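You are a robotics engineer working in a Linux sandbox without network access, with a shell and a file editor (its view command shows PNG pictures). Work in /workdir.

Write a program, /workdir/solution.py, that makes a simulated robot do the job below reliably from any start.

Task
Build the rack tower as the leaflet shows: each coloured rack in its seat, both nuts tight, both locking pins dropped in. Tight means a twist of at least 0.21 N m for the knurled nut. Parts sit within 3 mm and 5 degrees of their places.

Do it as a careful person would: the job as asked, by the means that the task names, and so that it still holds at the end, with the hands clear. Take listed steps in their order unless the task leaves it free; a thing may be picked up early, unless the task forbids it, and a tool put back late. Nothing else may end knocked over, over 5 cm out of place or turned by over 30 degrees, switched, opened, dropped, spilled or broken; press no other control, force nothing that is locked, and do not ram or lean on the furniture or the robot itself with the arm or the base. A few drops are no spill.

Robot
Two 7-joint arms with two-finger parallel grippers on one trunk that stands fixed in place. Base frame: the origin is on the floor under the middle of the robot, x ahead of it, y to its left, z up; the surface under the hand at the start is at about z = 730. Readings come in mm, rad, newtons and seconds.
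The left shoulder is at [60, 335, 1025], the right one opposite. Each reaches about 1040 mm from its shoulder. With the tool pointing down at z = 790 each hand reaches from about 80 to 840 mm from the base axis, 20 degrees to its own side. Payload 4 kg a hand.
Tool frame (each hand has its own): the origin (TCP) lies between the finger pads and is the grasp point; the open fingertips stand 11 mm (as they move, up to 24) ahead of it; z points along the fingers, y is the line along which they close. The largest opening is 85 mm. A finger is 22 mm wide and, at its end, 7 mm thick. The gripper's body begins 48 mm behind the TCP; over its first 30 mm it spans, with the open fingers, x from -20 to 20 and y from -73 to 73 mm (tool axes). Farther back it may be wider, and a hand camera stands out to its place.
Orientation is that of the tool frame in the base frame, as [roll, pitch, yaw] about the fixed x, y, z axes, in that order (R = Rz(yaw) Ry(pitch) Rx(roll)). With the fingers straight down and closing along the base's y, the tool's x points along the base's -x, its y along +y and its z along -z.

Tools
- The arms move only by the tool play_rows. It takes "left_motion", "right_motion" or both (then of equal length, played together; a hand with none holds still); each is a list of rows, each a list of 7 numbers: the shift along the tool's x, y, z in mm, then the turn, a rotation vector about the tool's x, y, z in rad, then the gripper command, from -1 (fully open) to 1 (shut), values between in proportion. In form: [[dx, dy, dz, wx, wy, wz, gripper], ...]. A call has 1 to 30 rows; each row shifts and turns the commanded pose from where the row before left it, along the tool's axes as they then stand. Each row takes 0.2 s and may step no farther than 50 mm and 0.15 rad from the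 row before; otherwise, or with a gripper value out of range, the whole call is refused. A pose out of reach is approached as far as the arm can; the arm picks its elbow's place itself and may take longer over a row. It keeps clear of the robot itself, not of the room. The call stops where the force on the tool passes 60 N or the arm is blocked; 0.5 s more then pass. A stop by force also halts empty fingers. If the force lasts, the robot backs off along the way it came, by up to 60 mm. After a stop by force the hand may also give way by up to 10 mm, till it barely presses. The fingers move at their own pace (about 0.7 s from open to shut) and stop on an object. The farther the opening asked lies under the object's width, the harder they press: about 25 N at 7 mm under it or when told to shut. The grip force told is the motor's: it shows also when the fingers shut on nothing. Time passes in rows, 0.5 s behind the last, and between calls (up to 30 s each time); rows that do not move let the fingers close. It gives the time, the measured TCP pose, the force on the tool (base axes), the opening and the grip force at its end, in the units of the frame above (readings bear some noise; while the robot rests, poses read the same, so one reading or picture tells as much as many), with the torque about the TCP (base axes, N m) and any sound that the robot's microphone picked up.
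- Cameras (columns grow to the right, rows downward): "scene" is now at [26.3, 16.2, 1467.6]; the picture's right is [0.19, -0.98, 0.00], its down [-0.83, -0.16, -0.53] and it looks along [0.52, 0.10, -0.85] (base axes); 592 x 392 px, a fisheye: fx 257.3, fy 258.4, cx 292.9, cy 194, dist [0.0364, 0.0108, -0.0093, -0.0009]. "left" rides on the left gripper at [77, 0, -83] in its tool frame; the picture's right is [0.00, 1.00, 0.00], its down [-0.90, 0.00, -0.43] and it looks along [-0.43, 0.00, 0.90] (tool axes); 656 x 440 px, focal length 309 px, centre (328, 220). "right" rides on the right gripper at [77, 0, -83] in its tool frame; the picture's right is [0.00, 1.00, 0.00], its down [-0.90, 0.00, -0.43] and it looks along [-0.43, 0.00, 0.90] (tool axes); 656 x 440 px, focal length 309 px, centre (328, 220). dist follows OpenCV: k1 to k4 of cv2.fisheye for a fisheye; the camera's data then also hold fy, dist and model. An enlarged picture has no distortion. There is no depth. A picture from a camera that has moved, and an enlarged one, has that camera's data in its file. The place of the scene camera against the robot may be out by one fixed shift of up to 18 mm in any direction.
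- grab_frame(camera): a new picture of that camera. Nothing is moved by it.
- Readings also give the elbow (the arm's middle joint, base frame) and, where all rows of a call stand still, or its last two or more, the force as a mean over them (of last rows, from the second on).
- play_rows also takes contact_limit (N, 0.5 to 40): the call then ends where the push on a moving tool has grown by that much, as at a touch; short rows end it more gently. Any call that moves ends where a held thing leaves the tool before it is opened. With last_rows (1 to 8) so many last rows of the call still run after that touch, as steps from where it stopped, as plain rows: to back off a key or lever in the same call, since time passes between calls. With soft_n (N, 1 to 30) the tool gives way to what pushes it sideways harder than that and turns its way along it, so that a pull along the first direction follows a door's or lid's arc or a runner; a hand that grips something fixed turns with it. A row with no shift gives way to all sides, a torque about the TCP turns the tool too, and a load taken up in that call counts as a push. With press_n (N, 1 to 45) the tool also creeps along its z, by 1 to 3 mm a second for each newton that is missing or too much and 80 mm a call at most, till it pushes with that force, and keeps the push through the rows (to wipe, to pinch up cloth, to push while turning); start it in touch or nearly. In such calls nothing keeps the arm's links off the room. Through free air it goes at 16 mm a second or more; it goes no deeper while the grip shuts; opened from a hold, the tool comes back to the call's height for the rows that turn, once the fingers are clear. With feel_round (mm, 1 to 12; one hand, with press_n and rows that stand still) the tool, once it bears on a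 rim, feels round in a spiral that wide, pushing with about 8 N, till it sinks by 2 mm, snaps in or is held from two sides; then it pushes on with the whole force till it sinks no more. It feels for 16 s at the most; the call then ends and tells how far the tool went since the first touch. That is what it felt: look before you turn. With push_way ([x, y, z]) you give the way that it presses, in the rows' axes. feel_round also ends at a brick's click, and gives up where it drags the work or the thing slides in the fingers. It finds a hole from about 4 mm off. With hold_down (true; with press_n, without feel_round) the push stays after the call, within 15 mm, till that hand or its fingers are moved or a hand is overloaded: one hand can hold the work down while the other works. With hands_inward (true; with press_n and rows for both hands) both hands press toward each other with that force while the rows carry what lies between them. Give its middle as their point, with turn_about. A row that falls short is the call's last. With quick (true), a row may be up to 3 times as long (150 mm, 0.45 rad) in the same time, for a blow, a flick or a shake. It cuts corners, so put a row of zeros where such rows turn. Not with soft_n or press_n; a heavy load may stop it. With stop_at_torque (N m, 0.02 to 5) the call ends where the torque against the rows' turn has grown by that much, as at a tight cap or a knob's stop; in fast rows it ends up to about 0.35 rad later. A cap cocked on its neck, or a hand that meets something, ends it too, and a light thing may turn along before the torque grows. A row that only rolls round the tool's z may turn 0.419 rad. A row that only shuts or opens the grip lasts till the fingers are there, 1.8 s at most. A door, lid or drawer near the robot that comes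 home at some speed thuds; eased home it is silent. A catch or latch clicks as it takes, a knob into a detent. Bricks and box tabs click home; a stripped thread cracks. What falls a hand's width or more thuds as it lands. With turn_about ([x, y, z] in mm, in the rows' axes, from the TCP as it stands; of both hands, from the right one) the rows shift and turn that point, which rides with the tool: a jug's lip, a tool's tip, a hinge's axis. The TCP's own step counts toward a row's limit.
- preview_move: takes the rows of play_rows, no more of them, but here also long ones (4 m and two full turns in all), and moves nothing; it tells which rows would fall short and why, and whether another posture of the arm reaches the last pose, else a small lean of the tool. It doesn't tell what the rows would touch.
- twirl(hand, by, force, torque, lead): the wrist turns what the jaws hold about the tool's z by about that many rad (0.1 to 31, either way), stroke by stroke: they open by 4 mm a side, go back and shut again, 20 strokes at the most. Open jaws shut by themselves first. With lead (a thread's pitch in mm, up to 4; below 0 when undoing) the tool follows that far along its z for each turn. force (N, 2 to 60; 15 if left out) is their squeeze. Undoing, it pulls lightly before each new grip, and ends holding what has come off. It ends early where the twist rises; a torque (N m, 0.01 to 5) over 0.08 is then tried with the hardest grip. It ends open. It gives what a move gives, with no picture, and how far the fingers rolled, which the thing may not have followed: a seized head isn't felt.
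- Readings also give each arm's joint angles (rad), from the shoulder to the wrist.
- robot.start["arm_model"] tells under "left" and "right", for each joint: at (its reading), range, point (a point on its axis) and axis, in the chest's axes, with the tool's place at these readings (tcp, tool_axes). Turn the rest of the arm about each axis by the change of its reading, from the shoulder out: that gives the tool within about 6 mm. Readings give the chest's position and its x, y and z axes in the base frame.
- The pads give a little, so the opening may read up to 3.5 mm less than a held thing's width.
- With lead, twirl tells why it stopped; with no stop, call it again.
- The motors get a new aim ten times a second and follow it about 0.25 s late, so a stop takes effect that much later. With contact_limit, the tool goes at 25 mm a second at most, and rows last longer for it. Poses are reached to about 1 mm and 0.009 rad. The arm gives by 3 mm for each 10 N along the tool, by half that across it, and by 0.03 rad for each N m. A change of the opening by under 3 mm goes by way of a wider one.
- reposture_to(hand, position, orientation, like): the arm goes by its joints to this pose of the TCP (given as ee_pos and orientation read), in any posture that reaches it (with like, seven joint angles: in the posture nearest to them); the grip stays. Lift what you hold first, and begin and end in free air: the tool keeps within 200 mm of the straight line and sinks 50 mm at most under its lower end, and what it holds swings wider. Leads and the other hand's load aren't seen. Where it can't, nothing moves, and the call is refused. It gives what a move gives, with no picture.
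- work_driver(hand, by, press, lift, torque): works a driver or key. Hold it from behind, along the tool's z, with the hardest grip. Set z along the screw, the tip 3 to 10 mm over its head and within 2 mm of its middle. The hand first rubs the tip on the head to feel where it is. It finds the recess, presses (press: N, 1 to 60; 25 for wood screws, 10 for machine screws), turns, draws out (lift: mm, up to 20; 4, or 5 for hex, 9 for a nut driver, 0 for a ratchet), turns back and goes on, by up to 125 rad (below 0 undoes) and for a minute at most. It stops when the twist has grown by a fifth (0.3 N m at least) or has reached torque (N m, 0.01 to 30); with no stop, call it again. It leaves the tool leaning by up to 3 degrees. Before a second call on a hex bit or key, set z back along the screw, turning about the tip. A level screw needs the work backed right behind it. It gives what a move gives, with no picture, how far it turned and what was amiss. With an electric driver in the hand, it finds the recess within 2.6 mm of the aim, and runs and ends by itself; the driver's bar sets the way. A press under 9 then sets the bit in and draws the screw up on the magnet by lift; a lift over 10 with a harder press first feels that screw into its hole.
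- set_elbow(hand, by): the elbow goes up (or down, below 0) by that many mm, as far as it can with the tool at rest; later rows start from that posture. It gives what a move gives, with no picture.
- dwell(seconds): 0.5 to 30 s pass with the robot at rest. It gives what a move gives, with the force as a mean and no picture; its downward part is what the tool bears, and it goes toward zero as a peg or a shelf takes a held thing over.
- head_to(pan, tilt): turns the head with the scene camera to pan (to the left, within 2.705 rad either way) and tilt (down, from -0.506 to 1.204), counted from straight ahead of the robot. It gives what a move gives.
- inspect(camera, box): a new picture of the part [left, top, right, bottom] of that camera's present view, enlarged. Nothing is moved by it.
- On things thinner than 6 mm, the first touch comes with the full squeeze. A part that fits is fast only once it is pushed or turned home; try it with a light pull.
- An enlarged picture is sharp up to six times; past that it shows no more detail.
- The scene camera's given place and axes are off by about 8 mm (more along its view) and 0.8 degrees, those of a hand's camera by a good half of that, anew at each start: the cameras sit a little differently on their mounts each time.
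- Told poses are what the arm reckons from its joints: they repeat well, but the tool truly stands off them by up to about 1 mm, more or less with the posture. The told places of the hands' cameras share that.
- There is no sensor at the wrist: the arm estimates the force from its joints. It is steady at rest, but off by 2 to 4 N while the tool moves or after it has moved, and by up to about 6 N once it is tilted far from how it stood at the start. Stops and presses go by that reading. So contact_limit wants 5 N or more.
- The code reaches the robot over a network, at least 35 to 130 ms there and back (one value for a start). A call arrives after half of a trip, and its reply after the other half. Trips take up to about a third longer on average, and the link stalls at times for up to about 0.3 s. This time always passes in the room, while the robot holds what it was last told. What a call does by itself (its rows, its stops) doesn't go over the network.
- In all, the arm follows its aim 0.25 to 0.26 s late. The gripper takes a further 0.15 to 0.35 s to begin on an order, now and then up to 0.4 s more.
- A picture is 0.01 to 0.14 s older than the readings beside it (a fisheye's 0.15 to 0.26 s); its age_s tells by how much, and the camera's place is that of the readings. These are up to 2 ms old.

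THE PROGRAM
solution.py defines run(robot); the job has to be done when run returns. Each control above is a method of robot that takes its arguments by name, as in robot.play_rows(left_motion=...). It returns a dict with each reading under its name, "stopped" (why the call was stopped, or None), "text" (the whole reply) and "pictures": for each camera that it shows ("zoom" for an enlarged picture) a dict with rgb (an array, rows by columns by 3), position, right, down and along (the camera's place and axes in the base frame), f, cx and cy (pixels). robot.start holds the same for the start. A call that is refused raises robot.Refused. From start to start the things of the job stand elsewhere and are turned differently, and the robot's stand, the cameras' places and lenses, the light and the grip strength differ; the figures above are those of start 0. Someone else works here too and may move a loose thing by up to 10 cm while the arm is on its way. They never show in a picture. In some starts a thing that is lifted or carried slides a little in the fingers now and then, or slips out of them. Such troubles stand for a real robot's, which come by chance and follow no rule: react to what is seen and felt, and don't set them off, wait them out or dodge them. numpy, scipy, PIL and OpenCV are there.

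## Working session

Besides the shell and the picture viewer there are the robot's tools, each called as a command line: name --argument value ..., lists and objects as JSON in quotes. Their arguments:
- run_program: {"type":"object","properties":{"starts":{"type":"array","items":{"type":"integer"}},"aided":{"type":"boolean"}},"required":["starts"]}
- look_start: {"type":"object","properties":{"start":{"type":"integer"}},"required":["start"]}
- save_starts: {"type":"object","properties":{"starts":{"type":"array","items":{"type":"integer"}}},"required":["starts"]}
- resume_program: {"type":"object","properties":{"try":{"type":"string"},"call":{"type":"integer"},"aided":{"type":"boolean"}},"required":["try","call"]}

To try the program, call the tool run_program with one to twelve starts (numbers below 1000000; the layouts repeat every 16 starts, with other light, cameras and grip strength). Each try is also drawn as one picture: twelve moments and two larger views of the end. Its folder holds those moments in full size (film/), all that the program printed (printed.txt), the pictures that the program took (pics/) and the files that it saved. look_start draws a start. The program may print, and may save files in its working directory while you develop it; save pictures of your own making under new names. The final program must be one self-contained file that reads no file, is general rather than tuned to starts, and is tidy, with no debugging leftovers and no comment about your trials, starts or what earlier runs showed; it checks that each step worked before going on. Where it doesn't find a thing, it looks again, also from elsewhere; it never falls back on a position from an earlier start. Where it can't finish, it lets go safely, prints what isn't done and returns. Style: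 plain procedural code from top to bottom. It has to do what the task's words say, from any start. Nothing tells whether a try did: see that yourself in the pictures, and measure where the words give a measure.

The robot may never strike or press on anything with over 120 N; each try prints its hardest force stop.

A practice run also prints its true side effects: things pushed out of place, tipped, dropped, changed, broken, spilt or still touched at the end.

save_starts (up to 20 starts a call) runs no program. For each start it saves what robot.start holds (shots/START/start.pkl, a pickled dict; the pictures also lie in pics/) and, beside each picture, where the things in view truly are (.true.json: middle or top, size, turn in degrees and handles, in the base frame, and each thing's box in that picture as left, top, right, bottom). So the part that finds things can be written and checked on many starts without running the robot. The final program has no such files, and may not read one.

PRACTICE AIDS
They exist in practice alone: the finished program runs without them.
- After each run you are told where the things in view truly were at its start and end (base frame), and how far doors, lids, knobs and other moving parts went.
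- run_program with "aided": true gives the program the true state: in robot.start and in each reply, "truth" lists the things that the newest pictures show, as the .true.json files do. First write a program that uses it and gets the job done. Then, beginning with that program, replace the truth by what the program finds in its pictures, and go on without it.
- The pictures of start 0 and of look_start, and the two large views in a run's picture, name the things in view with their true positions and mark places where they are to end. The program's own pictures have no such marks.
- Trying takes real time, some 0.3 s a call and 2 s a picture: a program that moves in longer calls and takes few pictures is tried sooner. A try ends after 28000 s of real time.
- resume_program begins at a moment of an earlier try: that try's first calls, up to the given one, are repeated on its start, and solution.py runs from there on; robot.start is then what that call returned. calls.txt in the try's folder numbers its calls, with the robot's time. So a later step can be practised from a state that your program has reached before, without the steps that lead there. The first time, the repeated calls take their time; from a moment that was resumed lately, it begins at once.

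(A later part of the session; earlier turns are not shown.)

```bash
cd /workdir; wc -l src/*.py; cat src/a_head.py src/b_shapes.py
```

```text
   71 src/a_head.py
  165 src/b_shapes.py
  205 src/c_vision.py
   77 src/d_arms.py
  321 src/e_find.py
  235 src/f_plan.py
  151 src/g_move.py
  459 src/h_job.py
 1684 total
"""Build the rack tower of the leaflet with two arms and their hand cameras.

Lengths are in mm, angles in rad, and poses are 4 x 4 matrices in the base frame.
A part's own frame lies under its middle, with the axes it has in the finished
tower: x away from the robot, y along the plates, z up.
"""
from contextlib import suppress
from functools import cache
from itertools import product
from types import SimpleNamespace

import cv2
import numpy as np
from scipy.optimize import linear_sum_assignment, linprog
from scipy.spatial.transform import Rotation

inv = np.linalg.inv
norm = np.linalg.norm
rad = np.radians


# ------------------------------------------------------------------ poses

def frame(place=(0, 0, 0), axes=np.eye(3)):
    pose = np.eye(4)
    pose[:3, :3], pose[:3, 3] = axes, place
    return pose


def shift(x=0.0, y=0.0, z=0.0):
    return frame((x, y, z))


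def turn(axis, angle):
    i, j = {"x": (1, 2), "y": (2, 0), "z": (0, 1)}[axis]
    pose = np.eye(4)
    pose[i, i] = pose[j, j] = np.cos(angle)
    pose[j, i], pose[i, j] = np.sin(angle), -np.sin(angle)
    return pose


def small(step):
    """The pose of a shift and a rotation vector."""
    return frame(step[:3], cv2.Rodrigues(np.asarray(step[3:], float))[0])


def rotation_vector(axes):
    return Rotation.from_matrix(axes[:3, :3]).as_rotvec()


def step_of(pose):
    return np.r_[pose[:3, 3], rotation_vector(pose)]


def place_of(pose, points):
    return np.asarray(points) @ pose[:3, :3].T + pose[:3, 3]


def apart(a, b):
    """Distance and angle between two poses."""
    return norm(a[:3, 3] - b[:3, 3]), norm(rotation_vector(a[:3, :3].T @ b[:3, :3]))


def lean_of(pose):
    return np.arccos(np.clip(pose[2, 2], -1, 1))


def yaw_of(pose):
    return np.arctan2(pose[1, 0] - pose[0, 1], pose[0, 0] + pose[1, 1])


# ------------------------------------------------------------------ shapes

BOTH = (1, -1)


def box(x, y, z):
    """A solid from its ranges: middle, half sizes, and 0 for a box or 1 for an upright cylinder."""
    low, high = np.sort(np.array([x, y, z], float)).T
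    return [*(low + high) / 2, *(high - low) / 2, 0]


def cylinder(x, y, radius, z):
    return [x, y, (z[0] + z[1]) / 2, radius, radius, (z[1] - z[0]) / 2, 1]


def line(a, b, pitch):
    """Edge points from a to b, each with its direction."""
    a, b = np.array(a, float), np.array(b, float)
    count = max(1, int(round(norm(b - a) / pitch)))
    points = a + (b - a) * (np.arange(count)[:, None] + 0.5) / count
    return np.hstack([points, np.tile((b - a) / norm(b - a), (count, 1))])


def circle(x, y, z, radius, count):
    angle = (np.arange(count) + 0.5) * 2 * np.pi / count
    c, s = np.cos(angle), np.sin(angle)
    return np.column_stack([x + radius * c, y + radius * s, z + 0 * c, -s, c, 0 * c])


def rectangle(x, y, z, pitch=4):
    """The edge points of a level rectangle, without its rounded corners."""
    return np.vstack([line((x[0] + 2, v, z), (x[1] - 2, v, z), pitch) for v in y]
                     + [line((u, y[0] + 2, z), (u, y[1] - 2, z), pitch) for u in x])


def surface(solids, pitch):
    """Points spread over the faces of solids."""
    points = []
    for row in solids:
        steps = [np.linspace(-1, 1, int(np.ceil(2 * half / pitch)) + 1) for half in row[3:6]]
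        unit = np.stack(np.meshgrid(*steps), -1).reshape(-1, 3)
        unit = unit[np.abs(unit).max(1) == 1]
        if row[6]:
            unit[:, :2] *= (np.abs(unit[:, :2]).max(1) / (norm(unit[:, :2], axis=1) + 1e-9))[:, None]
        points.append(row[:3] + unit * row[3:6])
    return np.vstack(points)


def make_model(solids, marks=(), paint=None, plain=0):
    """A part: its solids, and as edges the marks and the rims of all solids but the first plain ones."""
    solids = np.array(solids, float)
    edges = [np.zeros((0, 6))] + list(marks)
    for row in solids[plain:]:
        if not row[6]:
            x, y, z = np.column_stack([row[:3] - row[3:6], row[:3] + row[3:6]])
            edges += [rectangle(x, y, z[1]), rectangle(x, y, z[0], 8)]
    low, high = (solids[:, :3] - solids[:, 3:6]).min(0), (solids[:, :3] + solids[:, 3:6]).max(0)
    return {"solids": solids, "edges": np.vstack(edges), "paint": paint, "middle": (low + high) / 2,
            "skin": surface(solids, 5), "cylinders": [row for row in solids[plain:] if row[6]]}


def finger_tip(opening):
    """How far the fingertips stand ahead of the TCP."""
    return 24.4 - 13.4 * (opening / 85) ** 2.3


def gripper_solids(opening, margin=0.0):
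    """The gripper in the tool frame; the first FINGER_SOLIDS are those that its own camera sees."""
    tip, gap = finger_tip(opening), opening / 2
    solids = [box((-16, 16), (-22, 22), (-90, -48))]
    for s in (-1, 1):
        solids += [box((-11, 11), (s * gap, s * (gap + 7)), (tip - 38, tip)),
                   box((-7.5, 7.5), (s * (gap + 7), s * (gap + 13)), (tip - 38, tip - 6)),
                   box((-14, 14), (s * (gap + 1), s * (gap + 19)), (tip - 52, tip - 34)),
                   box((-10, 10), (s * (gap + 19), s * (gap + 32)), (tip - 58, tip - 40)),
                   box((-20, 20), (s * (0.6 * gap + 2), s * (gap + 14)), (tip - 68, tip - 44)),
                   box((-20, 20), (s * (0.2 * gap + 3), s * (0.6 * gap + 18)), (-88, tip - 62)),
                   box((-9, 9), (s * (gap + 14), s * (53 + 0.48 * gap)), (tip - 75, tip - 52)),
                   box((-12, 12), (s * 30, s * (65 + 0.2 * gap)), (-100, tip - 72))]
    solids += [box((66, 103), (-21, 21), (-122, -85)), box((35, 70), (-12, 12), (-134, -104)),
               box((35, 86), (-46, 46), (-171, -143)), box((-58, -27), (-21, 21), (-125, -84)),
               cylinder(0, 0, 40, (-350, -100))]
    solids = np.array(solids)
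    solids[:, 3:6] += margin
    return solids


FINGER_SOLIDS = 17
OPEN_PADS = make_model(
    [box((-11, 11), (s * 42.6, s * 49.6), (-27, 11)) for s in BOTH],
    [line((x, s * y, -25), (x, s * y, 7), 3) for s in BOTH for x, y in ((11, 42.6), (11, 49.6), (-11, 42.6))]
    + [line((11, s * 44, -27), (11, s * 48.5, -27), 1.5) for s in BOTH]
    + [line((-8, s * 42.6, 11), (8, s * 42.6, 11), 3) for s in BOTH], plain=2)


# ------------------------------------------------------------------ the kit

TABLE_Z, MAT, RESTS = 730, 8, 16
ROD_Y, ROD_TOP, SEAT_Y, PIN_X = 112, 181.7, 50, -38
BASE_TOP, SHELF, TOP_PLATE, SPACER = 16, 9, 8, 42
POCKETS = (6, 4, 4)


def plate(thickness, solids, marks, handle):
    """A plate with its two tabs, four holes and a handle."""
    tabs = [box((-47.5, -29.7), (s * 39, s * 61), (0.5, thickness)) for s in BOTH]
    top = thickness - 0.3
    marks = marks + [rectangle((-29.7, 29.7), (-124.8, 124.8), top), rectangle((-29.7, 29.7), (-124.8, 124.8), 0.5, 9)]
    for s in BOTH:
        marks += [circle(0, s * ROD_Y, thickness, 4.7, 16), circle(PIN_X, s * SEAT_Y, thickness, 4.2, 12),
                  line((-47.4, s * 41, top), (-47.4, s * 59, top), 3),
                  line((-45.5, s * 39, top), (-31, s * 39, top), 3), line((-45.5, s * 61, top), (-31, s * 61, top), 3)]
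    marks = np.vstack(marks)
    under_tab = (np.abs(marks[:, 0] + 29.7) < 0.1) & (np.abs(np.abs(marks[:, 1]) - SEAT_Y) < 11)
    return make_model(solids + tabs + [handle], [marks[~under_tab]], plain=len(solids) + 2)


MODELS = {
    "base": make_model(
        [box((-51.9, 51.9), (-127.9, 127.9), (0.5, 15.7))] + [cylinder(0, s * ROD_Y, 3.6, (16, ROD_TOP)) for s in BOTH],
        [rectangle((-29.5, 29.5), (s * 6, s * 93.9), 15.6) for s in BOTH]
        + [circle(PIN_X, s * SEAT_Y, 15.7, 4.85, 16) for s in BOTH]),
    "shelf": plate(
        SHELF,
        [box((-29.7, 29.7), y, (0.5, z)) for y, z in (((-124.8, 124.8), 5), ((-7, 7), 9), ((93, 124.8), 9),
                                                    ((-124.8, -93), 9))]
        + [box((s * 27.8, s * 29.7), (-93, 93), (5, 8.5)) for s in BOTH],
        [rectangle((-27.3, 27.3), (s * 8, s * 92), 5.2) for s in BOTH]
        + [line((-26, s * y, 9), (26, s * y, 9), 4) for s in BOTH for y in (6.3, 93.6)],
        box((-21.5, 21.5), (-2.5, 2.5), (9, 35))),
    "top plate": plate(
        TOP_PLATE,
        [box((-29.7, 29.7), (-124.8, 124.8), (0.5, 8))] + [cylinder(0, s * 33, 4.5, (8, 29)) for s in BOTH],
        [], box((-5, 5), (-40, 40), (29, 39.5))),
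    "rack": make_model(
        [box((-22, 22), (-35.5, 35.5), (24, 43.5)), box((-26.3, 26.3), (-40.8, 40.8), (0.5, 23.5))],
        [circle(9 * i - 18, 9 * j - 31.5, 44, 4.1, 8) for i in range(5) for j in range(8)], "bright", plain=1),
    "spacer": make_model([cylinder(0, 0, 10.15, (0, SPACER))], paint="dark"),
    "nut": make_model([cylinder(0, 0, 8.7, (0, 5)), cylinder(0, 0, 15, (5, 18))], paint="dark", plain=1),
    "pin": make_model([cylinder(0, 0, 7.6, (160, 178)), cylinder(0, 0, 2.5, (0, 160))], paint="red"),
    "leaflet": make_model(
        [box((0, 3), (-210, 210), (6, 303))],
        [line((0, -210, z), (0, 210, z), 12) for z in (6, 14, 101, 189)]
        + [line((0, y, low), (0, y, high), 6) for y, low, high in
           ((210, 6, 290), (-210, 6, 290), (100, 14, 276), (0, 101, 276), (-100, 101, 276), (-50, 14, 101))], plain=1)}

# In the fingers, from close by, the bores show, and of a rack its end with the last row of tubes.
END_TUBES = [(9 * i - 18, s * 31.5) for i in range(5) for s in BOTH]
HELD_MODELS = dict(
    MODELS,
    spacer=make_model([cylinder(0, 0, 9.9, (0, SPACER))],
                      [circle(0, 0, z, radius, 24) for z in (0, SPACER) for radius in (5.6, 9.7)]),
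    nut=make_model([cylinder(0, 0, 14.75, (4.8, 18))], [circle(0, 0, 18, 4.35, 12), circle(0, 0, 18, 14.55, 16)]),
    rack=make_model(
        [box((-26, 26), (-40.9, 40.9), (0, 23)), box((-21, 21), (-27, 27), (23, 43.5))]
        + [cylinder(x, y, 4, (23, 43.9)) for x, y in END_TUBES],
        [circle(x, y, z, 3.9, 10) for x, y in END_TUBES for z in (24.2, 37.5, 43.9)]
        + [line((a * 25.8, b * 40.9, 2), (a * 25.8, b * 40.9, 22), 2) for a in BOTH for b in BOTH]
        + [rectangle((-25.8, 25.8), (-40.9, 40.9), z, pitch) for z, pitch in ((0, 2), (23, 4))], plain=12))

# The mat that the base is fixed on, in the base's frame, with its pegs, plate rests and pin holder.
MAT_X, MAT_Y = (-212, 122), (-425, 425)
BOARD = np.array([box(MAT_X, MAT_Y, (-MAT, 0)), box((4, 105), (-419, -391), (0, 43))]
                 + [cylinder(-105, y, 3, (0, 11)) for y in range(-125, 126, 50)]
                 + [box((x - 23, x + 23), (y - 4, y + 4), (0, 8)) for x in (-130, -25, 80) for y in (212, 368)])
```

```bash
cd /workdir; cat src/c_vision.py
```

```text
# ------------------------------------------------------------------ solids in space

def solids_at(placed):
    """One table of the solids of all (solids, pose) pairs: axes, middles, half sizes, roundness."""
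    rows = np.vstack([solids for solids, _ in placed])
    axes = np.concatenate([np.tile(pose[:3, :3], (len(solids), 1, 1)) for solids, pose in placed])
    middles = np.vstack([place_of(pose, solids[:, :3]) for solids, pose in placed])
    return axes, middles, rows[:, 3:6], rows[:, 6] > 0


def crossings(points, ends, table):
    """Where the ways from the points to the ends enter and leave each solid, as shares of the way."""
    axes, middles, half, is_round = table
    half = half[:, None]
    start = (points - middles[:, None]) @ axes
    way = (ends - middles[:, None]) @ axes - start + 1e-9
    low, high = (-half - start) / way, (half - start) / way
    enter, leave = np.minimum(low, high).max(2), np.maximum(low, high).min(2)
    a, b = (way[..., :2] ** 2).sum(2), (way * start)[..., :2].sum(2)
    root = np.sqrt(np.maximum(b * b - a * ((start[..., :2] ** 2).sum(2) - half[..., 0] ** 2), 0))
    return (np.where(is_round[:, None], np.maximum(enter, (-b - root) / a), enter),
            np.where(is_round[:, None], np.minimum(leave, (-b + root) / a), leave))


def hidden(points, eye, table):
    """Which points have a solid between them and the eye."""
    axes, middles, half, is_round = table
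    centre = points.mean(0)
    ray = centre - eye
    along = np.clip((middles - eye) @ ray / (ray @ ray), 0, 1)
    near = (norm(eye + along[:, None] * ray - middles, axis=1)
            < norm(half, axis=1) + along * norm(points - centre, axis=1).max() + 30)
    enter, leave = crossings(points, eye, (axes[near], middles[near], half[near] - 0.3, is_round[near]))
    return (np.minimum(leave, 1) > np.maximum(enter, 0)).any(0)


def distances(points, table):
    """The distance of each point from the nearest solid, below 0 inside it."""
    axes, middles, half, is_round = table
    out = np.abs((points - middles[:, None]) @ axes)
    radial = np.hypot(out[is_round, :, 0], out[is_round, :, 1])
    out[is_round, :, 0] = out[is_round, :, 1] = radial
    out -= half[:, None]
    out[is_round, :, 1] = np.minimum(out[is_round, :, 1], 0)
    return (norm(np.maximum(out, 0), axis=2) + np.minimum(out.max(2), 0)).min(0)


def heights_over(spots, table, ground):
    """How high the solids stand over the given x, y places."""
    count = len(spots)
    enter, leave = crossings(np.column_stack([spots, np.full(count, ground + 1000.0)]),
                             np.column_stack([spots, np.full(count, float(ground))]), table)
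    return ground + 1000 * np.maximum((1 - enter) * (leave > enter), 0).max(0)


# ------------------------------------------------------------------ pictures and edges

def make_view(picture, hand, tool, opening):
    """A picture with its camera, its colour gradients and the gripper that is in its way."""
    rgb = picture["rgb"].astype(np.float32)
    tone = cv2.GaussianBlur(np.sqrt(rgb + 4), (0, 0), 0.8)
    axes = np.column_stack([picture["right"], picture["down"], picture["along"]])
    told = frame(picture["position"], Rotation.from_matrix(axes).as_matrix())
    return {"rgb": rgb, "tone": tone, "told": told, "camera": told, "hand": hand, "tool": tool,
            "f": picture["f"], "centre": np.array([picture["cx"], picture["cy"]]) - 0.5,
            "gx": cv2.Sobel(tone, cv2.CV_32F, 1, 0, scale=1 / 8),
            "gy": cv2.Sobel(tone, cv2.CV_32F, 0, 1, scale=1 / 8),
            "gripper": (gripper_solids(opening, 1.5)[:FINGER_SOLIDS], tool)}


def pixels(view, points):
    """Pixels of points that are given in the camera's frame."""
    return view["f"] * points[..., :2] / np.maximum(points[..., 2:], 1) + view["centre"]


def project(view, points):
    return pixels(view, place_of(inv(view["camera"]), points))


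def in_picture(view, uv, border=3):
    height, width = view["rgb"].shape[:2]
    return ((uv > border) & (uv < (width - 1 - border, height - 1 - border))).all(-1)


def sample(image, uv):
    grid = uv.astype(np.float32).reshape(uv.shape[0], -1, 2)
    values = cv2.remap(image, grid, None, cv2.INTER_LINEAR, borderMode=cv2.BORDER_REPLICATE)
    return values.reshape(uv.shape[:-1] + image.shape[2:])


def outline(model, eye):
    """Points and directions of a model's edges, with the contours of its cylinders seen from the eye."""
    edges = [model["edges"]]
    for x, y, z, radius, _, half, _ in model["cylinders"]:
        to_eye = eye - (x, y, z)
        bearing = np.arctan2(to_eye[1], to_eye[0])
        spread = np.arccos(min(1.0, radius / (np.hypot(*to_eye[:2]) + 1e-9)))
        for angle in (bearing - spread, bearing + spread)[:2 * (spread > 0.1)]:
            foot = np.array([x + radius * np.cos(angle), y + radius * np.sin(angle), z])
            edges.append(line(foot - (0, 0, half - 1), foot + (0, 0, half - 1), 2 + half / 40))
        for end in (-1, 1):
            rim = circle(x, y, z + end * (half - 0.2), radius - 0.2, 32)
            faces_eye = ((rim[:, :2] - (x, y)) @ to_eye[:2]) > (radius - 0.2) ** 2
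            edges.append(rim[faces_eye != (end * to_eye[2] > half)])
    return np.vstack(edges)


def seen_edges(model, pose, view, others):
    """The edge points of a model that a view shows, with their pixels, normals and pixels per mm."""
    eye = view["camera"][:3, 3]
    edges = outline(model, place_of(inv(pose), eye))
    to_camera = inv(view["camera"]) @ pose
    points = place_of(to_camera, edges[:, :3])
    uv = pixels(view, points)
    way = pixels(view, points + 0.2 * edges[:, 3:] @ to_camera[:3, :3].T) - uv
    scale = view["f"] / np.maximum(points[:, 2], 1)
    keep = in_picture(view, uv) & (points[:, 2] > 20) & (norm(way, axis=1) > 0.02 * scale)
    if keep.any():
        table = solids_at([(model["solids"], pose), view["gripper"]] + others)
        keep[keep] = ~hidden(place_of(pose, edges[keep, :3]), eye, table)
    normal = way[keep, ::-1] * (1, -1) / norm(way[keep], axis=1, keepdims=True)
    if model["paint"] == "dark":
        outward = uv[keep] - pixels(view, place_of(to_camera, model["middle"]))
        normal *= np.sign((normal * outward).sum(1, keepdims=True))
    return edges[keep, :3], uv[keep], normal, scale[keep]


def edge_profiles(view, uv, normal, offsets, dark):
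    """The strength of edges that run across each normal, at the offsets along it."""
    spots = uv[:, None] + normal[:, None] * offsets[..., None]
    gx, gy = sample(view["gx"], spots), sample(view["gy"], spots)
    nx, ny = normal[:, None, :1], normal[:, None, 1:]
    across, along = gx * nx + gy * ny, gy * nx - gx * ny
    strength = across.sum(2) / np.sqrt(3) if dark else norm(across, axis=2)
    return np.maximum(strength - 0.7 * norm(along, axis=2), 0)


def match_edges(model, pose, view, others, reach):
    """For each visible edge point, the likeliest edge in the picture within reach (mm)."""
    points, uv, normal, scale = seen_edges(model, pose, view, others)
    if len(points) < 6:
        return None
    span = max(reach * np.median(scale), 1.5)
    step = max(0.5, span / 16)
    offsets = np.arange(-np.ceil(span / step) - 1, np.ceil(span / step) + 2) * step
    strength = edge_profiles(view, uv, normal, offsets, model["paint"] == "dark")
    before, at, after = strength[:, :-2], strength[:, 1:-1], strength[:, 2:]
    merit = np.sqrt(at) * (at >= before) * (at > after) * np.exp(-(offsets[1:-1] / span) ** 2)
    best = np.arange(len(points)), merit.argmax(1)
    bend = np.minimum(before[best] - 2 * at[best] + after[best], -1e-6)
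    offset = offsets[1:-1][best[1]] + step * np.clip((before[best] - after[best]) / bend / 2, -1, 1)
    offset += 0.4 * (model["paint"] == "dark")
    weight = np.clip((at[best] - 0.08) / 0.4, 0, 1) * (merit[best] > 0)
    return {"view": view, "points": points, "normal": normal, "scale": scale, "weight": weight,
            "target": uv + normal * offset[:, None], "offset": offset}


def solve(matches, relation, x, sigma, noise):
    """Robust least squares for x, where relation(x) gives each match's model in its camera's frame."""
    def errors(x):
        return np.concatenate([
            ((pixels(m["view"], place_of(pose, m["points"])) - m["target"]) * m["normal"]).sum(1) / m["scale"]
            for m, pose in zip(matches, relation(x))])

    weight = np.concatenate([m["weight"] * min(1, 60 / len(m["weight"])) for m in matches])
    noise = np.maximum(noise, np.concatenate([0.3 / m["scale"] for m in matches]))
    error = errors(x)
    probe = np.minimum(sigma, 1) * 1e-3
    slope = np.column_stack([(errors(x + step) - error) / step.sum() for step in np.diag(probe)])
    change = np.zeros(len(x))
    for _ in range(5):
        pull = slope.T * (weight / noise ** 2 / (1 + ((error + slope @ change) / noise / 2) ** 2) ** 2)
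        change = np.linalg.solve(pull @ slope + np.diag(sigma ** -2.0), -pull @ error - x / sigma ** 2)
    return x + change


def support(model, pose, views, others):
    """The share of a model's visible edge points that lie on an edge, and how many points that is."""
    hits = count = 0
    for view in views:
        match = match_edges(model, pose, view, others, 1.2)
        if match:
            hits += (match["weight"] * (np.abs(match["offset"]) < np.maximum(1, 0.7 * match["scale"]))).sum()
            count += len(match["weight"])
    return hits / (count + 10), count


def fit(model, pose, views, others, sigma, reaches, pivot=None, x=np.zeros(6)):
    """Move a model from a guessed pose onto the edges in the views; sigma is the guess's doubt about the pivot."""
    if pivot is None:
        pivot = frame(place_of(pose, model["middle"]))
    sigma = np.array(sigma, float)

    def moved(x):
        return pivot @ small(x) @ inv(pivot) @ pose

    for reach in reaches:
        matches = [m for m in (match_edges(model, moved(x), v, others, reach) for v in views) if m]
        if not matches:
            break
        to_cameras = [inv(m["view"]["camera"]) for m in matches]
        x = solve(matches, lambda x: np.array(to_cameras) @ moved(x), x, sigma, reach / 4)
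    return moved(x)
```

```bash
cd /workdir; cat src/d_arms.py src/e_find.py
```

```text
# ------------------------------------------------------------------ the arms' reach

HANDS = ("left", "right")
SIDE = {"left": 1, "right": -1}
SIGNS = {"left": np.array([-1, 1, 1, 1, 1, 1, 1]), "right": np.array([1, 1, -1, 1, -1, 1, -1])}
LIMITS = np.array([3.05, 2.2, 3.05, 2.53, 3.05, 2.04, 3.05])
UPPER_ARM, FOREARM, WRIST = 420.7, 314.4, 309.5
FULL_SPAN, EASY_SPAN = 731, 724
EFFORTS = np.array([1, 1, 1, 1, 1.6, 1, 0.25])
SWIVELS = rad([0, 15, -15, 30, -30, 45, -45, 60, -60])


def shoulder(hand):
    return np.array([60, 335.4 * SIDE[hand], 1024.8])


def pointing(place, bearing, lean=0.0):
    """A tool that points down, its camera toward the bearing; a lean above 0 lifts the camera."""
    return frame(place) @ turn("z", bearing) @ turn("y", -lean) @ turn("x", np.pi)


def tool_at(hand, joints):
    pose = frame(shoulder(hand))
    for angle, axis, length in zip(joints * SIGNS[hand], "zyzyzyz", (0, UPPER_ARM, 0, FOREARM, 0, WRIST, 0)):
        pose = pose @ turn(axis, angle) @ shift(z=length)
    return pose @ turn("z", np.pi)


def turns(axis, angles):
    i, j = {"y": (2, 0), "z": (0, 1)}[axis]
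    axes = np.zeros(np.shape(angles) + (3, 3)) + np.eye(3)
    axes[..., i, i] = axes[..., j, j] = np.cos(angles)
    axes[..., j, i], axes[..., i, j] = np.sin(angles), -np.sin(angles)
    return axes


def three_joints(axes, sign):
    """The angles about z, y and z that make up a rotation, the middle one with the given sign."""
    return np.stack([np.arctan2(sign * axes[..., 1, 2], sign * axes[..., 0, 2]),
                     sign * np.arccos(np.clip(axes[..., 2, 2], -1, 1)),
                     np.arctan2(sign * axes[..., 2, 1], -sign * axes[..., 2, 0])], -1)


def postures(hand, tools, near=None):
    """For each tool pose the easiest joint angles, and their strain, which is infinite out of reach."""
    tools = np.asarray(tools)
    wrist = tools[:, :3, 3] - WRIST * tools[:, :3, 2] - shoulder(hand)
    span = norm(wrist, axis=1)
    bend = np.arccos(np.clip((span ** 2 - UPPER_ARM ** 2 - FOREARM ** 2) / (2 * UPPER_ARM * FOREARM), -1, 1))
    inner = np.arctan2(FOREARM * np.sin(bend), UPPER_ARM + FOREARM * np.cos(bend))
    upper = (turns("z", np.arctan2(wrist[:, 1], wrist[:, 0])) @ turns("y", np.arccos(wrist[:, 2] / span))
             @ turns("z", SWIVELS[:, None]) @ turns("y", -inner))
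    rest = (upper @ turns("y", bend)).swapaxes(-1, -2) @ tools[:, :3, :3] @ turns("z", np.pi)
    elbow = np.broadcast_to(bend[:, None], upper.shape[:2] + (1,))
    joints = np.concatenate([np.concatenate([three_joints(upper, a), elbow, three_joints(rest, b)], -1)
                             for a in (1, -1) for b in (1, -1)]) * SIGNS[hand]
    room = LIMITS - np.abs(joints)
    strain = ((np.maximum(0.5 - room, 0) ** 2).sum(-1) * 8 + np.tile(SWIVELS, 4)[:, None] ** 2
              + 0.3 * joints[..., 2] ** 2 + 0.15 * joints[..., 4] ** 2 + np.maximum(span - 700, 0) / 30)
    strain[(room.min(-1) < 0.1) | (span > FULL_SPAN) | (wrist[:, 0] < 90)] = np.inf
    choice = strain + (0 if near is None else 0.6 * (np.abs(joints - near) * EFFORTS).max(-1))
    best = choice.argmin(0), np.arange(len(tools))
    return joints[best], strain[best]


def within_reach(hand, tool):
    """A tool pose, drawn level toward the shoulder if the arm would be stretched too far."""
    wrist = tool[:3, 3] - WRIST * tool[:3, 2] - shoulder(hand)
    share = np.sqrt(max(EASY_SPAN ** 2 - wrist[2] ** 2, 0)) / norm(wrist[:2])
    return shift(*min(share - 1, 0) * wrist[:2]) @ tool


def posture(hand, tool, near=None):
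    joints, strain = postures(hand, [tool], near)
    return joints[0] if np.isfinite(strain[0]) else None


# ------------------------------------------------------------------ finding things

AREA, CELL = np.array([[200, -620], [1040, 740]]), 2.0
PAINTS = ("dark", "bright", "red")
UPRIGHT = np.eye(4)
COLOURS = {"red": (1, 0.44, 0.5), "yellow": (1, 0.91, 0.5), "green": (0.44, 1, 0.71), "blue": (0.35, 0.6, 1),
           "pink": (1, 0.65, 0.87), "white": (0.95, 0.97, 1)}

# How each kind of thing may lie: its pose on a surface, those surfaces above the table, the heights at
# which its outline is sought, and the turns to try. Without surfaces, it lies so only after a fall.
LIES = {
    "base": [(UPRIGHT, (MAT - 12, MAT, MAT + 12), (16,), range(-45, 46, 3))],
    "leaflet": [(turn("y", rad(30)), (0,), (8, 48, 88), range(-30, 31, 2))],
    "shelf": [(UPRIGHT, (0, MAT, RESTS), (8,), range(0, 360, 3))],
    "top plate": [(UPRIGHT, (0, MAT, RESTS), (8,), range(0, 360, 3))],
    "rack": [(UPRIGHT, (0, MAT), (24, 40), range(0, 180, 10)),
             (shift(-22, 0, 26.3) @ turn("y", np.pi / 2), (), (48,), range(0, 360, 10)),
             (shift(0, 22, 40.8) @ turn("x", np.pi / 2), (), (80,), range(0, 360, 10)),
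             (shift(0, 0, 43.5) @ turn("x", np.pi), (), (40,), range(0, 180, 10))],
    "spacer": [(UPRIGHT, (0, MAT), (16, 40), (0,)),
               (shift(-21, 0, 10.15) @ turn("y", np.pi / 2), (0, MAT), (8,), range(0, 180, 15))],
    "nut": [(UPRIGHT, (0, MAT), (16,), (0,)),
            (shift(-11.5, 0, 15) @ turn("y", np.pi / 2), (0, MAT), (16,), range(0, 180, 15))],
    "pin": [(shift(-169, 0, 2.5) @ turn("y", rad(88.2)), (0, MAT), (8,), range(0, 360, 3))]}


def open_part(view):
    """The part of a picture that the gripper doesn't cover."""
    if "open" not in view:
        height, width = view["rgb"].shape[:2]
        u, v = np.meshgrid(np.arange(2, width, 4), np.arange(2, height, 4))
        rays = np.dstack([(np.dstack([u, v]) - view["centre"]) / view["f"], np.ones(u.shape)]).reshape(-1, 3)
        covered = hidden(place_of(view["camera"], 300 * rays), view["camera"][:3, 3], solids_at([view["gripper"]]))
        free = cv2.erode(1 - covered.reshape(u.shape).astype(np.float32), np.ones((5, 5)), borderValue=0)
        view["open"] = cv2.resize(free, (width, height))
    return view["open"]


def plan_maps(views, z, area):
    """A level plane as the views show it: the direction of its edges (two maps), and each of the PAINTS."""
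    size = tuple(int(n) for n in (area[1] - area[0]) / CELL)
    total, seen = np.zeros(size[::-1] + (5,), np.float32), np.zeros(size[::-1], np.float32)
    plane = np.array([[CELL, 0, area[0, 0]], [0, CELL, area[0, 1]], [0, 0, z], [0, 0, 1]])
    for view in views:
        lens = np.array([[view["f"], 0, view["centre"][0]], [0, view["f"], view["centre"][1]], [0, 0, 1]])
        warp = lens @ inv(view["camera"])[:3] @ plane
        weight, tone = (cv2.warpPerspective(image, warp, size, flags=cv2.INTER_LINEAR | cv2.WARP_INVERSE_MAP)
                        for image in (open_part(view), view["tone"]))
        x, y = np.arange(size[0]), np.arange(size[1])[:, None]
        depth = warp[2, 0] * x + warp[2, 1] * y + warp[2, 2]
        weight *= (depth > 60) * np.minimum(1, (view["camera"][2, 3] - z) / np.maximum(depth, 1))
        left, top, width, height = cv2.boundingRect((weight > 0).astype(np.uint8))
        if min(width, height) < 5:
            continue
        window = np.s_[top:top + height, left:left + width]
        tone, weight = tone[window], weight[window]
        gx, gy = cv2.Sobel(tone, cv2.CV_32F, 1, 0, scale=1 / 8), cv2.Sobel(tone, cv2.CV_32F, 0, 1, scale=1 / 8)
        xx, yy, xy = (np.einsum("ijk,ijk->ij", a, b) for a, b in ((gx, gx), (gy, gy), (gx, gy)))
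        red, green, blue = cv2.split(tone)
        light = np.maximum(np.maximum(red, green), blue)
        around = cv2.morphologyEx(cv2.blur(light, (3, 3)), cv2.MORPH_CLOSE, np.ones((19, 19)))
        energy = xx + yy + 0.3
        coloured = (light - np.minimum(np.minimum(red, green), blue) - 2.5) / 2.5
        knobbly = cv2.blur((xx + yy) / energy, (5, 5)) * np.clip(light / 4 - 2, 0, 1) * 1.5
        paints = [2.2 * (1 - light / (around + 1)), np.maximum(coloured, knobbly),
                  2.5 * (red - np.maximum(green, blue)) / (red + 1)]
        maps = cv2.merge([(xx - yy) / energy, 2 * xy / energy] + [np.clip(paint, 0, 1) for paint in paints])
        total[window] += maps * weight[..., None]
        seen[window] += weight
    return cv2.GaussianBlur(total / (seen[..., None] + 0.3), (0, 0), 0.8)


def stencil(model, pose, height):
    """What a model at the origin would show in the plan maps of a height."""
    edges = outline(model, place_of(inv(pose), (0, 0, 5000)))
    points, ways = place_of(pose, edges[:, :3]), edges[:, 3:] @ pose[:3, :3].T
    reach = int(norm(points[:, :2], axis=1).max() / CELL) + 5
    maps = np.zeros((2 * reach + 1, 2 * reach + 1, 5), np.float32)
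    keep = (np.abs(points[:, 2] - height) < 7) & (np.abs(ways[:, 2]) < 0.9)
    if model["paint"] == "bright":
        keep &= edges[:, 2] < 30
    double = 2 * np.arctan2(ways[keep, 1], ways[keep, 0])
    columns, rows = (np.rint(points[keep, :2] / CELL).astype(int) + reach).T
    np.add.at(maps[..., :2], (rows, columns), -np.column_stack([np.cos(double), np.sin(double)]) / max(keep.sum(), 1))
    if model["paint"]:
        x, y = np.meshgrid(*[np.arange(-reach, reach + 1) * CELL] * 2)
        gap = distances(np.column_stack([x.ravel(), y.ravel(), np.full(x.size, height)]),
                        solids_at([(model["solids"], pose)])).reshape(x.shape)
        inside, ring = gap < 0.6, (gap > 2) & (gap < 8)
        maps[..., 2 + PAINTS.index(model["paint"])] = inside / inside.sum() - ring / ring.sum()
    return maps


def candidates(kind, views, area, count, maps, ground=None):
    """The likeliest poses of a kind of thing in an area; maps keeps the plan maps for the next kind.

    With ground, a height map of the area, the thing may have fallen onto anything there.
    """
    model, found = MODELS[kind], []
    for lie, surfaces, heights, yaws in LIES[kind]:
        levels = dict.fromkeys(TABLE_Z + np.array(surfaces, int), 1)
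        if ground is not None:
            nearby = cv2.dilate(ground, np.ones((int(np.ptp(model["skin"], axis=0).max() / CELL),) * 2))
            levels = {z: (ground < z + 13) & (nearby > z - 5)
                      for z in range(TABLE_Z, min(int(ground.max()), TABLE_Z + 176) + 5, MAT)}
        for z, height in product(levels, heights):
            if z + height not in maps:
                maps[z + height] = cv2.split(plan_maps(views, z + height, area))
        best, chosen = {}, {}
        for yaw in yaws if levels else ():
            stencils = [cv2.split(stencil(model, turn("z", rad(yaw)) @ lie, height)) for height in heights]
            for z, allowed in levels.items():
                score = allowed * sum(cv2.filter2D(plan, -1, kernel, borderType=cv2.BORDER_CONSTANT)
                                      for height, kernels in zip(heights, stencils)
                                      for plan, kernel in zip(maps[z + height], kernels) if kernel.any()) / len(heights)
                chosen[z] = np.where(score > best.get(z, -1), yaw, chosen.get(z, 0))
                best[z] = np.maximum(score, best.get(z, -1))
        if best:
            level, score = np.argmax(list(best.values()), 0), np.max(list(best.values()), 0)
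            peaks = np.argwhere((score == cv2.dilate(score, np.ones((9, 9)))) & (score > 0.1))
            for row, column in peaks[np.argsort(-score[tuple(peaks.T)])[:count]]:
                z = list(best)[level[row, column]]
                pose = shift(*(area[0] + CELL * np.array([column, row])), z) @ turn("z", rad(chosen[z][row, column]))
                found.append((score[row, column], pose @ lie))
    return sorted(found, key=lambda entry: -entry[0])


def around(pose, reach):
    return pose[:2, 3] + np.array([[-reach], [reach]])


def base_in(view, guess):
    """The base as one view shows it by its told camera, which may be well out, and its support."""
    model, alone = MODELS["base"], [dict(view, camera=view["told"])]
    fits = [fit(model, pose, alone, [], (8, 8, 12, 0.015, 0.015, 0.03), (6, 4, 3, 2, 1.5))
            for _, pose in candidates("base", alone, around(guess, 170), 3, {})
            if apart(pose, guess)[0] < 45]
    return max([(support(model, pose, alone, [])[0], pose) for pose in fits], key=lambda f: f[0], default=(0, guess))


def showing(views, point, count):
    """The nearest views that have a point in their open part."""
    def shows(view):
        uv = project(view, np.array([point]))
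        return in_picture(view, uv)[0] and sample(open_part(view), uv)[0] > 0.5
    return sorted(filter(shows, views), key=lambda view: norm(view["camera"][:3, 3] - point))[:count]


def find_base(views):
    for _, guess in candidates("base", views, AREA, 6, {}):
        for view in showing(views, guess[:3, 3], 4):
            share, pose = base_in(view, guess)
            if share > 0.6:
                return shift(*pose[:2, 3], TABLE_Z + MAT) @ turn("z", yaw_of(pose))
    return None


def calibrate(views, base):
    """Fit the base and the open pads to all views, and so for each hand the error of its arm and its camera's mount."""
    model = MODELS["base"]
    singles = [(view, *base_in(view, base)) for view in showing(views, base[:3, 3], 20)]
    views = [view for view, share, _ in singles if share > 0.5]
    if min(sum(view["hand"] == hand for view in views) for hand in HANDS) < 3:
        return None
    matches = [match_edges(model, pose, dict(view, camera=view["told"]), [], 1.5)
               for view, share, pose in singles if share > 0.5]
    sigma = np.r_[15, 15, 0.02, 1e-4, 1e-4, 0.05, [0.8, 0.8, 0.5, 5, 5, 8, 0.01, 0.01, 0.01] * 2,
                  [0.4, 0.4, 0.4, 0.001, 0.001, 0.001] * len(views)]

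    def errors(x):
        return {hand: (shift(*own[:3]), small(own[3:])) for hand, own in zip(HANDS, x[6:24].reshape(2, 9))}

    def relation(x):
        """The base in each camera's frame, then the tool."""
        of = errors(x)
        mounted = [view["told"] @ of[view["hand"]][1] for view in views]
        return ([inv(of[view["hand"]][0] @ camera @ small(own)) @ base @ small(x[:6])
                 for view, camera, own in zip(views, mounted, x[24:].reshape(-1, 6))]
                + [inv(camera) @ view["tool"] for view, camera in zip(views, mounted)])

    x = np.zeros(len(sigma))
    for noise in (20, 5, 1.5, 0.9, 0.6, 0.4, 0.3):
        if noise < 1:
            matches = [match_edges(each, pose, dict(view, camera=UPRIGHT, gripper=(OPEN_PADS["solids"], tool)), [], 3 * noise)
                       for each, pose, view, tool in zip([model] * len(views) + [OPEN_PADS] * len(views), relation(x),
                                                         views * 2, relation(x)[len(views):] * 2)]
        x = solve(matches, relation, x, sigma, noise)
    return base @ small(x[:6]), errors(x)


def colour_of(model, pose, views, others):
    """The usual colour of a thing in the views, as square roots."""
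    points = place_of(pose, model["skin"][::max(1, len(model["skin"]) // 150)])
    points = points + 0.15 * (place_of(pose, model["middle"]) - points) * (model["paint"] is not None)
    tones = [np.zeros((0, 3))]
    for view in views:
        uv = project(view, points)
        seen = in_picture(view, uv) & ~hidden(points, view["camera"][:3, 3], solids_at([view["gripper"]] + others))
        if seen.any():
            tones.append(sample(view["tone"], uv[seen]))
    tones = np.vstack(tones)
    return np.median(tones, axis=0) if len(tones) else np.ones(3)


def at_rest(model, pose, others):
    """The pose that a thing at that place would sink to, on the table and on what is low enough to bear it."""
    axes, middles, half, is_round = solids_at(others)
    heights = place_of(pose, model["skin"])[:, 2]
    low = middles[:, 2] + (np.abs(axes[:, 2]) * half).sum(1) < heights.min() + max(0.45 * np.ptp(heights), 18)
    low[0] = True
    ground = axes[low], middles[low], half[low], is_round[low]
    for _ in range(2):
        middle = place_of(pose, model["middle"])
        points = place_of(pose, model["skin"])
        points = points[points[:, 2] < points[:, 2].min() + 25]
        gaps = points[:, 2] - heights_over(points[:, :2], ground, TABLE_Z)
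        z, by_x, by_y = linprog((1, 0, 0), -np.column_stack([np.ones(len(points)), (points - middle)[:, :2]]), gaps,
                                bounds=[(None, None), (-0.3, 0.3), (-0.3, 0.3)]).x
        pose = frame(middle) @ small((0, 0, z, by_y, -by_x, 0)) @ frame(-middle) @ pose
    return pose


def settled(model, pose, views, others, reaches):
    """A thing's pose fitted in plan; on flat ground its height and tilt are taken from that."""
    rest = at_rest(model, pose, others)
    sunk = norm(place_of(rest, model["skin"]) - place_of(pose, model["skin"]), axis=1).max()
    if abs(np.sin(2 * lean_of(rest))) < 0.08 and sunk < 5.5:
        return fit(model, rest, views, others, (4, 4, 0.02, 2e-4, 2e-4, 0.08), reaches)
    return fit(model, shift(z=max(TABLE_Z - place_of(pose, model["skin"])[:, 2].min(), 0)) @ pose, views, others,
               (4, 4, 0.1, 0.004, 0.004, 0.08), reaches)


def collar_down(pose, views, others):
    """A nut's pose with its brass collar at the end where the views show it."""
    collar = {"skin": surface(MODELS["nut"]["solids"][:1], 3), "middle": (0, 0, 2), "paint": "brass"}
    poses = pose, pose @ shift(z=23) @ turn("x", np.pi)
    tones = [colour_of(collar, each, views, others) for each in poses]
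    warmth = [(tone[0] - tone[2]) / tone.max() for tone in tones]
    return poses[int(warmth[1] > warmth[0] + (0.3 if lean_of(pose) < 0.8 else 0))]


def refine(kind, pose, views, others):
    """Fit a thing from a rough pose. Gives the pose and its support."""
    model = MODELS[kind]
    views = showing(views, place_of(pose, model["middle"] * (1, 1, 0.3 if kind in ("leaflet", "pin") else 1)), 6)

    def best_of(starts, sigma, reaches):
        fits = [fit(model, start, views, others, sigma, reaches) for start in starts]
        return max(((pose, support(model, pose, views, others)[0]) for pose in fits), key=lambda entry: entry[1])

    if kind == "leaflet":
        return best_of([pose], (6, 6, 0.1, 0.005, 0.005, 0.1), (6, 4, 3, 2, 1.5))
    if kind == "pin" and lean_of(pose) < 0.8:
        leans = [(a, b) for a in np.arange(-3, 4) * 0.06 for b in np.arange(-3, 4) * 0.06 if np.hypot(a, b) < 0.2]
        return best_of([pose @ small((0, 0, 0, a, b, 0)) for a, b in leans], (3, 3, 1, 0.03, 0.03, 0.01), (6, 4, 2, 1.5))
    sigma = (5, 5, 1.5, 0.04, 0.04, 0.1)
    best = best_of([pose, at_rest(model, pose, others)], sigma, (6, 4, 3, 2, 1.5))
    pitch = {"rack": 9, "shelf": 6, "top plate": 6}.get(kind, 3)
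    spins = {"rack": (-0.15, 0.15), "shelf": (np.pi,), "top plate": (np.pi,)}.get(kind, ())
    for _ in range(3):
        heading = turn("z", yaw_of(best[0]))
        steps = [shift(*place_of(heading, (pitch * i, pitch * j, 0))) @ best[0]
                 for i, j in ((0, 0), (1, 0), (-1, 0), (0, 1), (0, -1))]
        steps += [best[0] @ turn("z", spin) for spin in spins]
        again = best_of([at_rest(model, step, others) for step in steps], sigma, (4, 3, 2, 1.5))
        if again[1] < best[1] + 0.01:
            break
        best = again
    pose = collar_down(best[0], views, others) if kind == "nut" else best[0]
    return settled(model, pose, views, others, (2, 1.5)), best[1]


def colour_name(tone):
    """The rack colour that is nearest to a tone."""
    return min(COLOURS, key=lambda name: norm(tone / tone.max() - COLOURS[name]))


def clashes(kind, pose, others):
    """Whether a thing would lie in or under the others."""
    skin = MODELS[kind]["skin"]
    points = place_of(pose, skin[::max(1, len(skin) // 100)])
    return (heights_over(points[:, :2], solids_at(others), TABLE_Z) > points[:, 2] + 2).mean() > 0.2


def plausible(kind, pose, views, others):
    """Whether a fitted thing has the colour of its kind and lies on something."""
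    model = MODELS[kind]
    views = showing(views, place_of(pose, model["middle"]), 6)
    tone = colour_of(model, pose, views, others)
    points = place_of(pose, model["skin"])
    gap = (points[:, 2] - heights_over(points[:, :2], solids_at(others), TABLE_Z)).min()
    if kind in ("shelf", "top plate"):
        return (colour_name(tone) == "blue") == (kind == "top plate") and gap < 6
    return kind == "leaflet" or gap < 6 and (model["paint"] != "dark" or tone.max() < 11)


def find_things(wanted, views, others, area=AREA, fallen=False):
    """Find up to the wanted number of each kind; the first of the others is the board. Gives (kind, pose, support)."""
    found, maps, wanted, ground = [], {}, dict(wanted), None
    if fallen:
        ground = relief(others)[0][tuple(slice(low, low + int(size / CELL))
                                         for low, size in zip(cells(area[0]), area[1] - area[0]))].T.copy()
    for group in (("leaflet",), ("top plate", "shelf"), ("rack",), ("nut", "spacer"), ("pin",)):
        guesses = [(score, kind, pose) for kind in group if wanted.get(kind)
                   for score, pose in candidates(kind, views, area, 8 + 3 * wanted[kind], maps, ground)]
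        fits = []
        for _, kind, pose in sorted(guesses, key=lambda guess: -guess[0]):
            firm = [(k, p) for k, p, share in fits if share > (0.8 if MODELS[k]["paint"] == "dark" else 0.68)]
            if (sum(k == kind for k, _ in firm) < wanted[kind] + (len(guesses) > 30)
                    and not clashes(kind, shift(z=8 * fallen) @ pose, others[1:] + [(MODELS[k]["solids"], p) for k, p in firm])):
                pose, share = refine(kind, pose, views, others)
                if share > 0.4 and plausible(kind, pose, views, others):
                    fits.append((kind, pose, share))
        for kind, pose, share in sorted(fits, key=lambda entry: -entry[2]):
            if wanted[kind] and not clashes(kind, pose, others):
                wanted[kind] -= 1
                others = others + [(MODELS[kind]["solids"], pose)]
                found.append((kind, pose, share))
    return found
```

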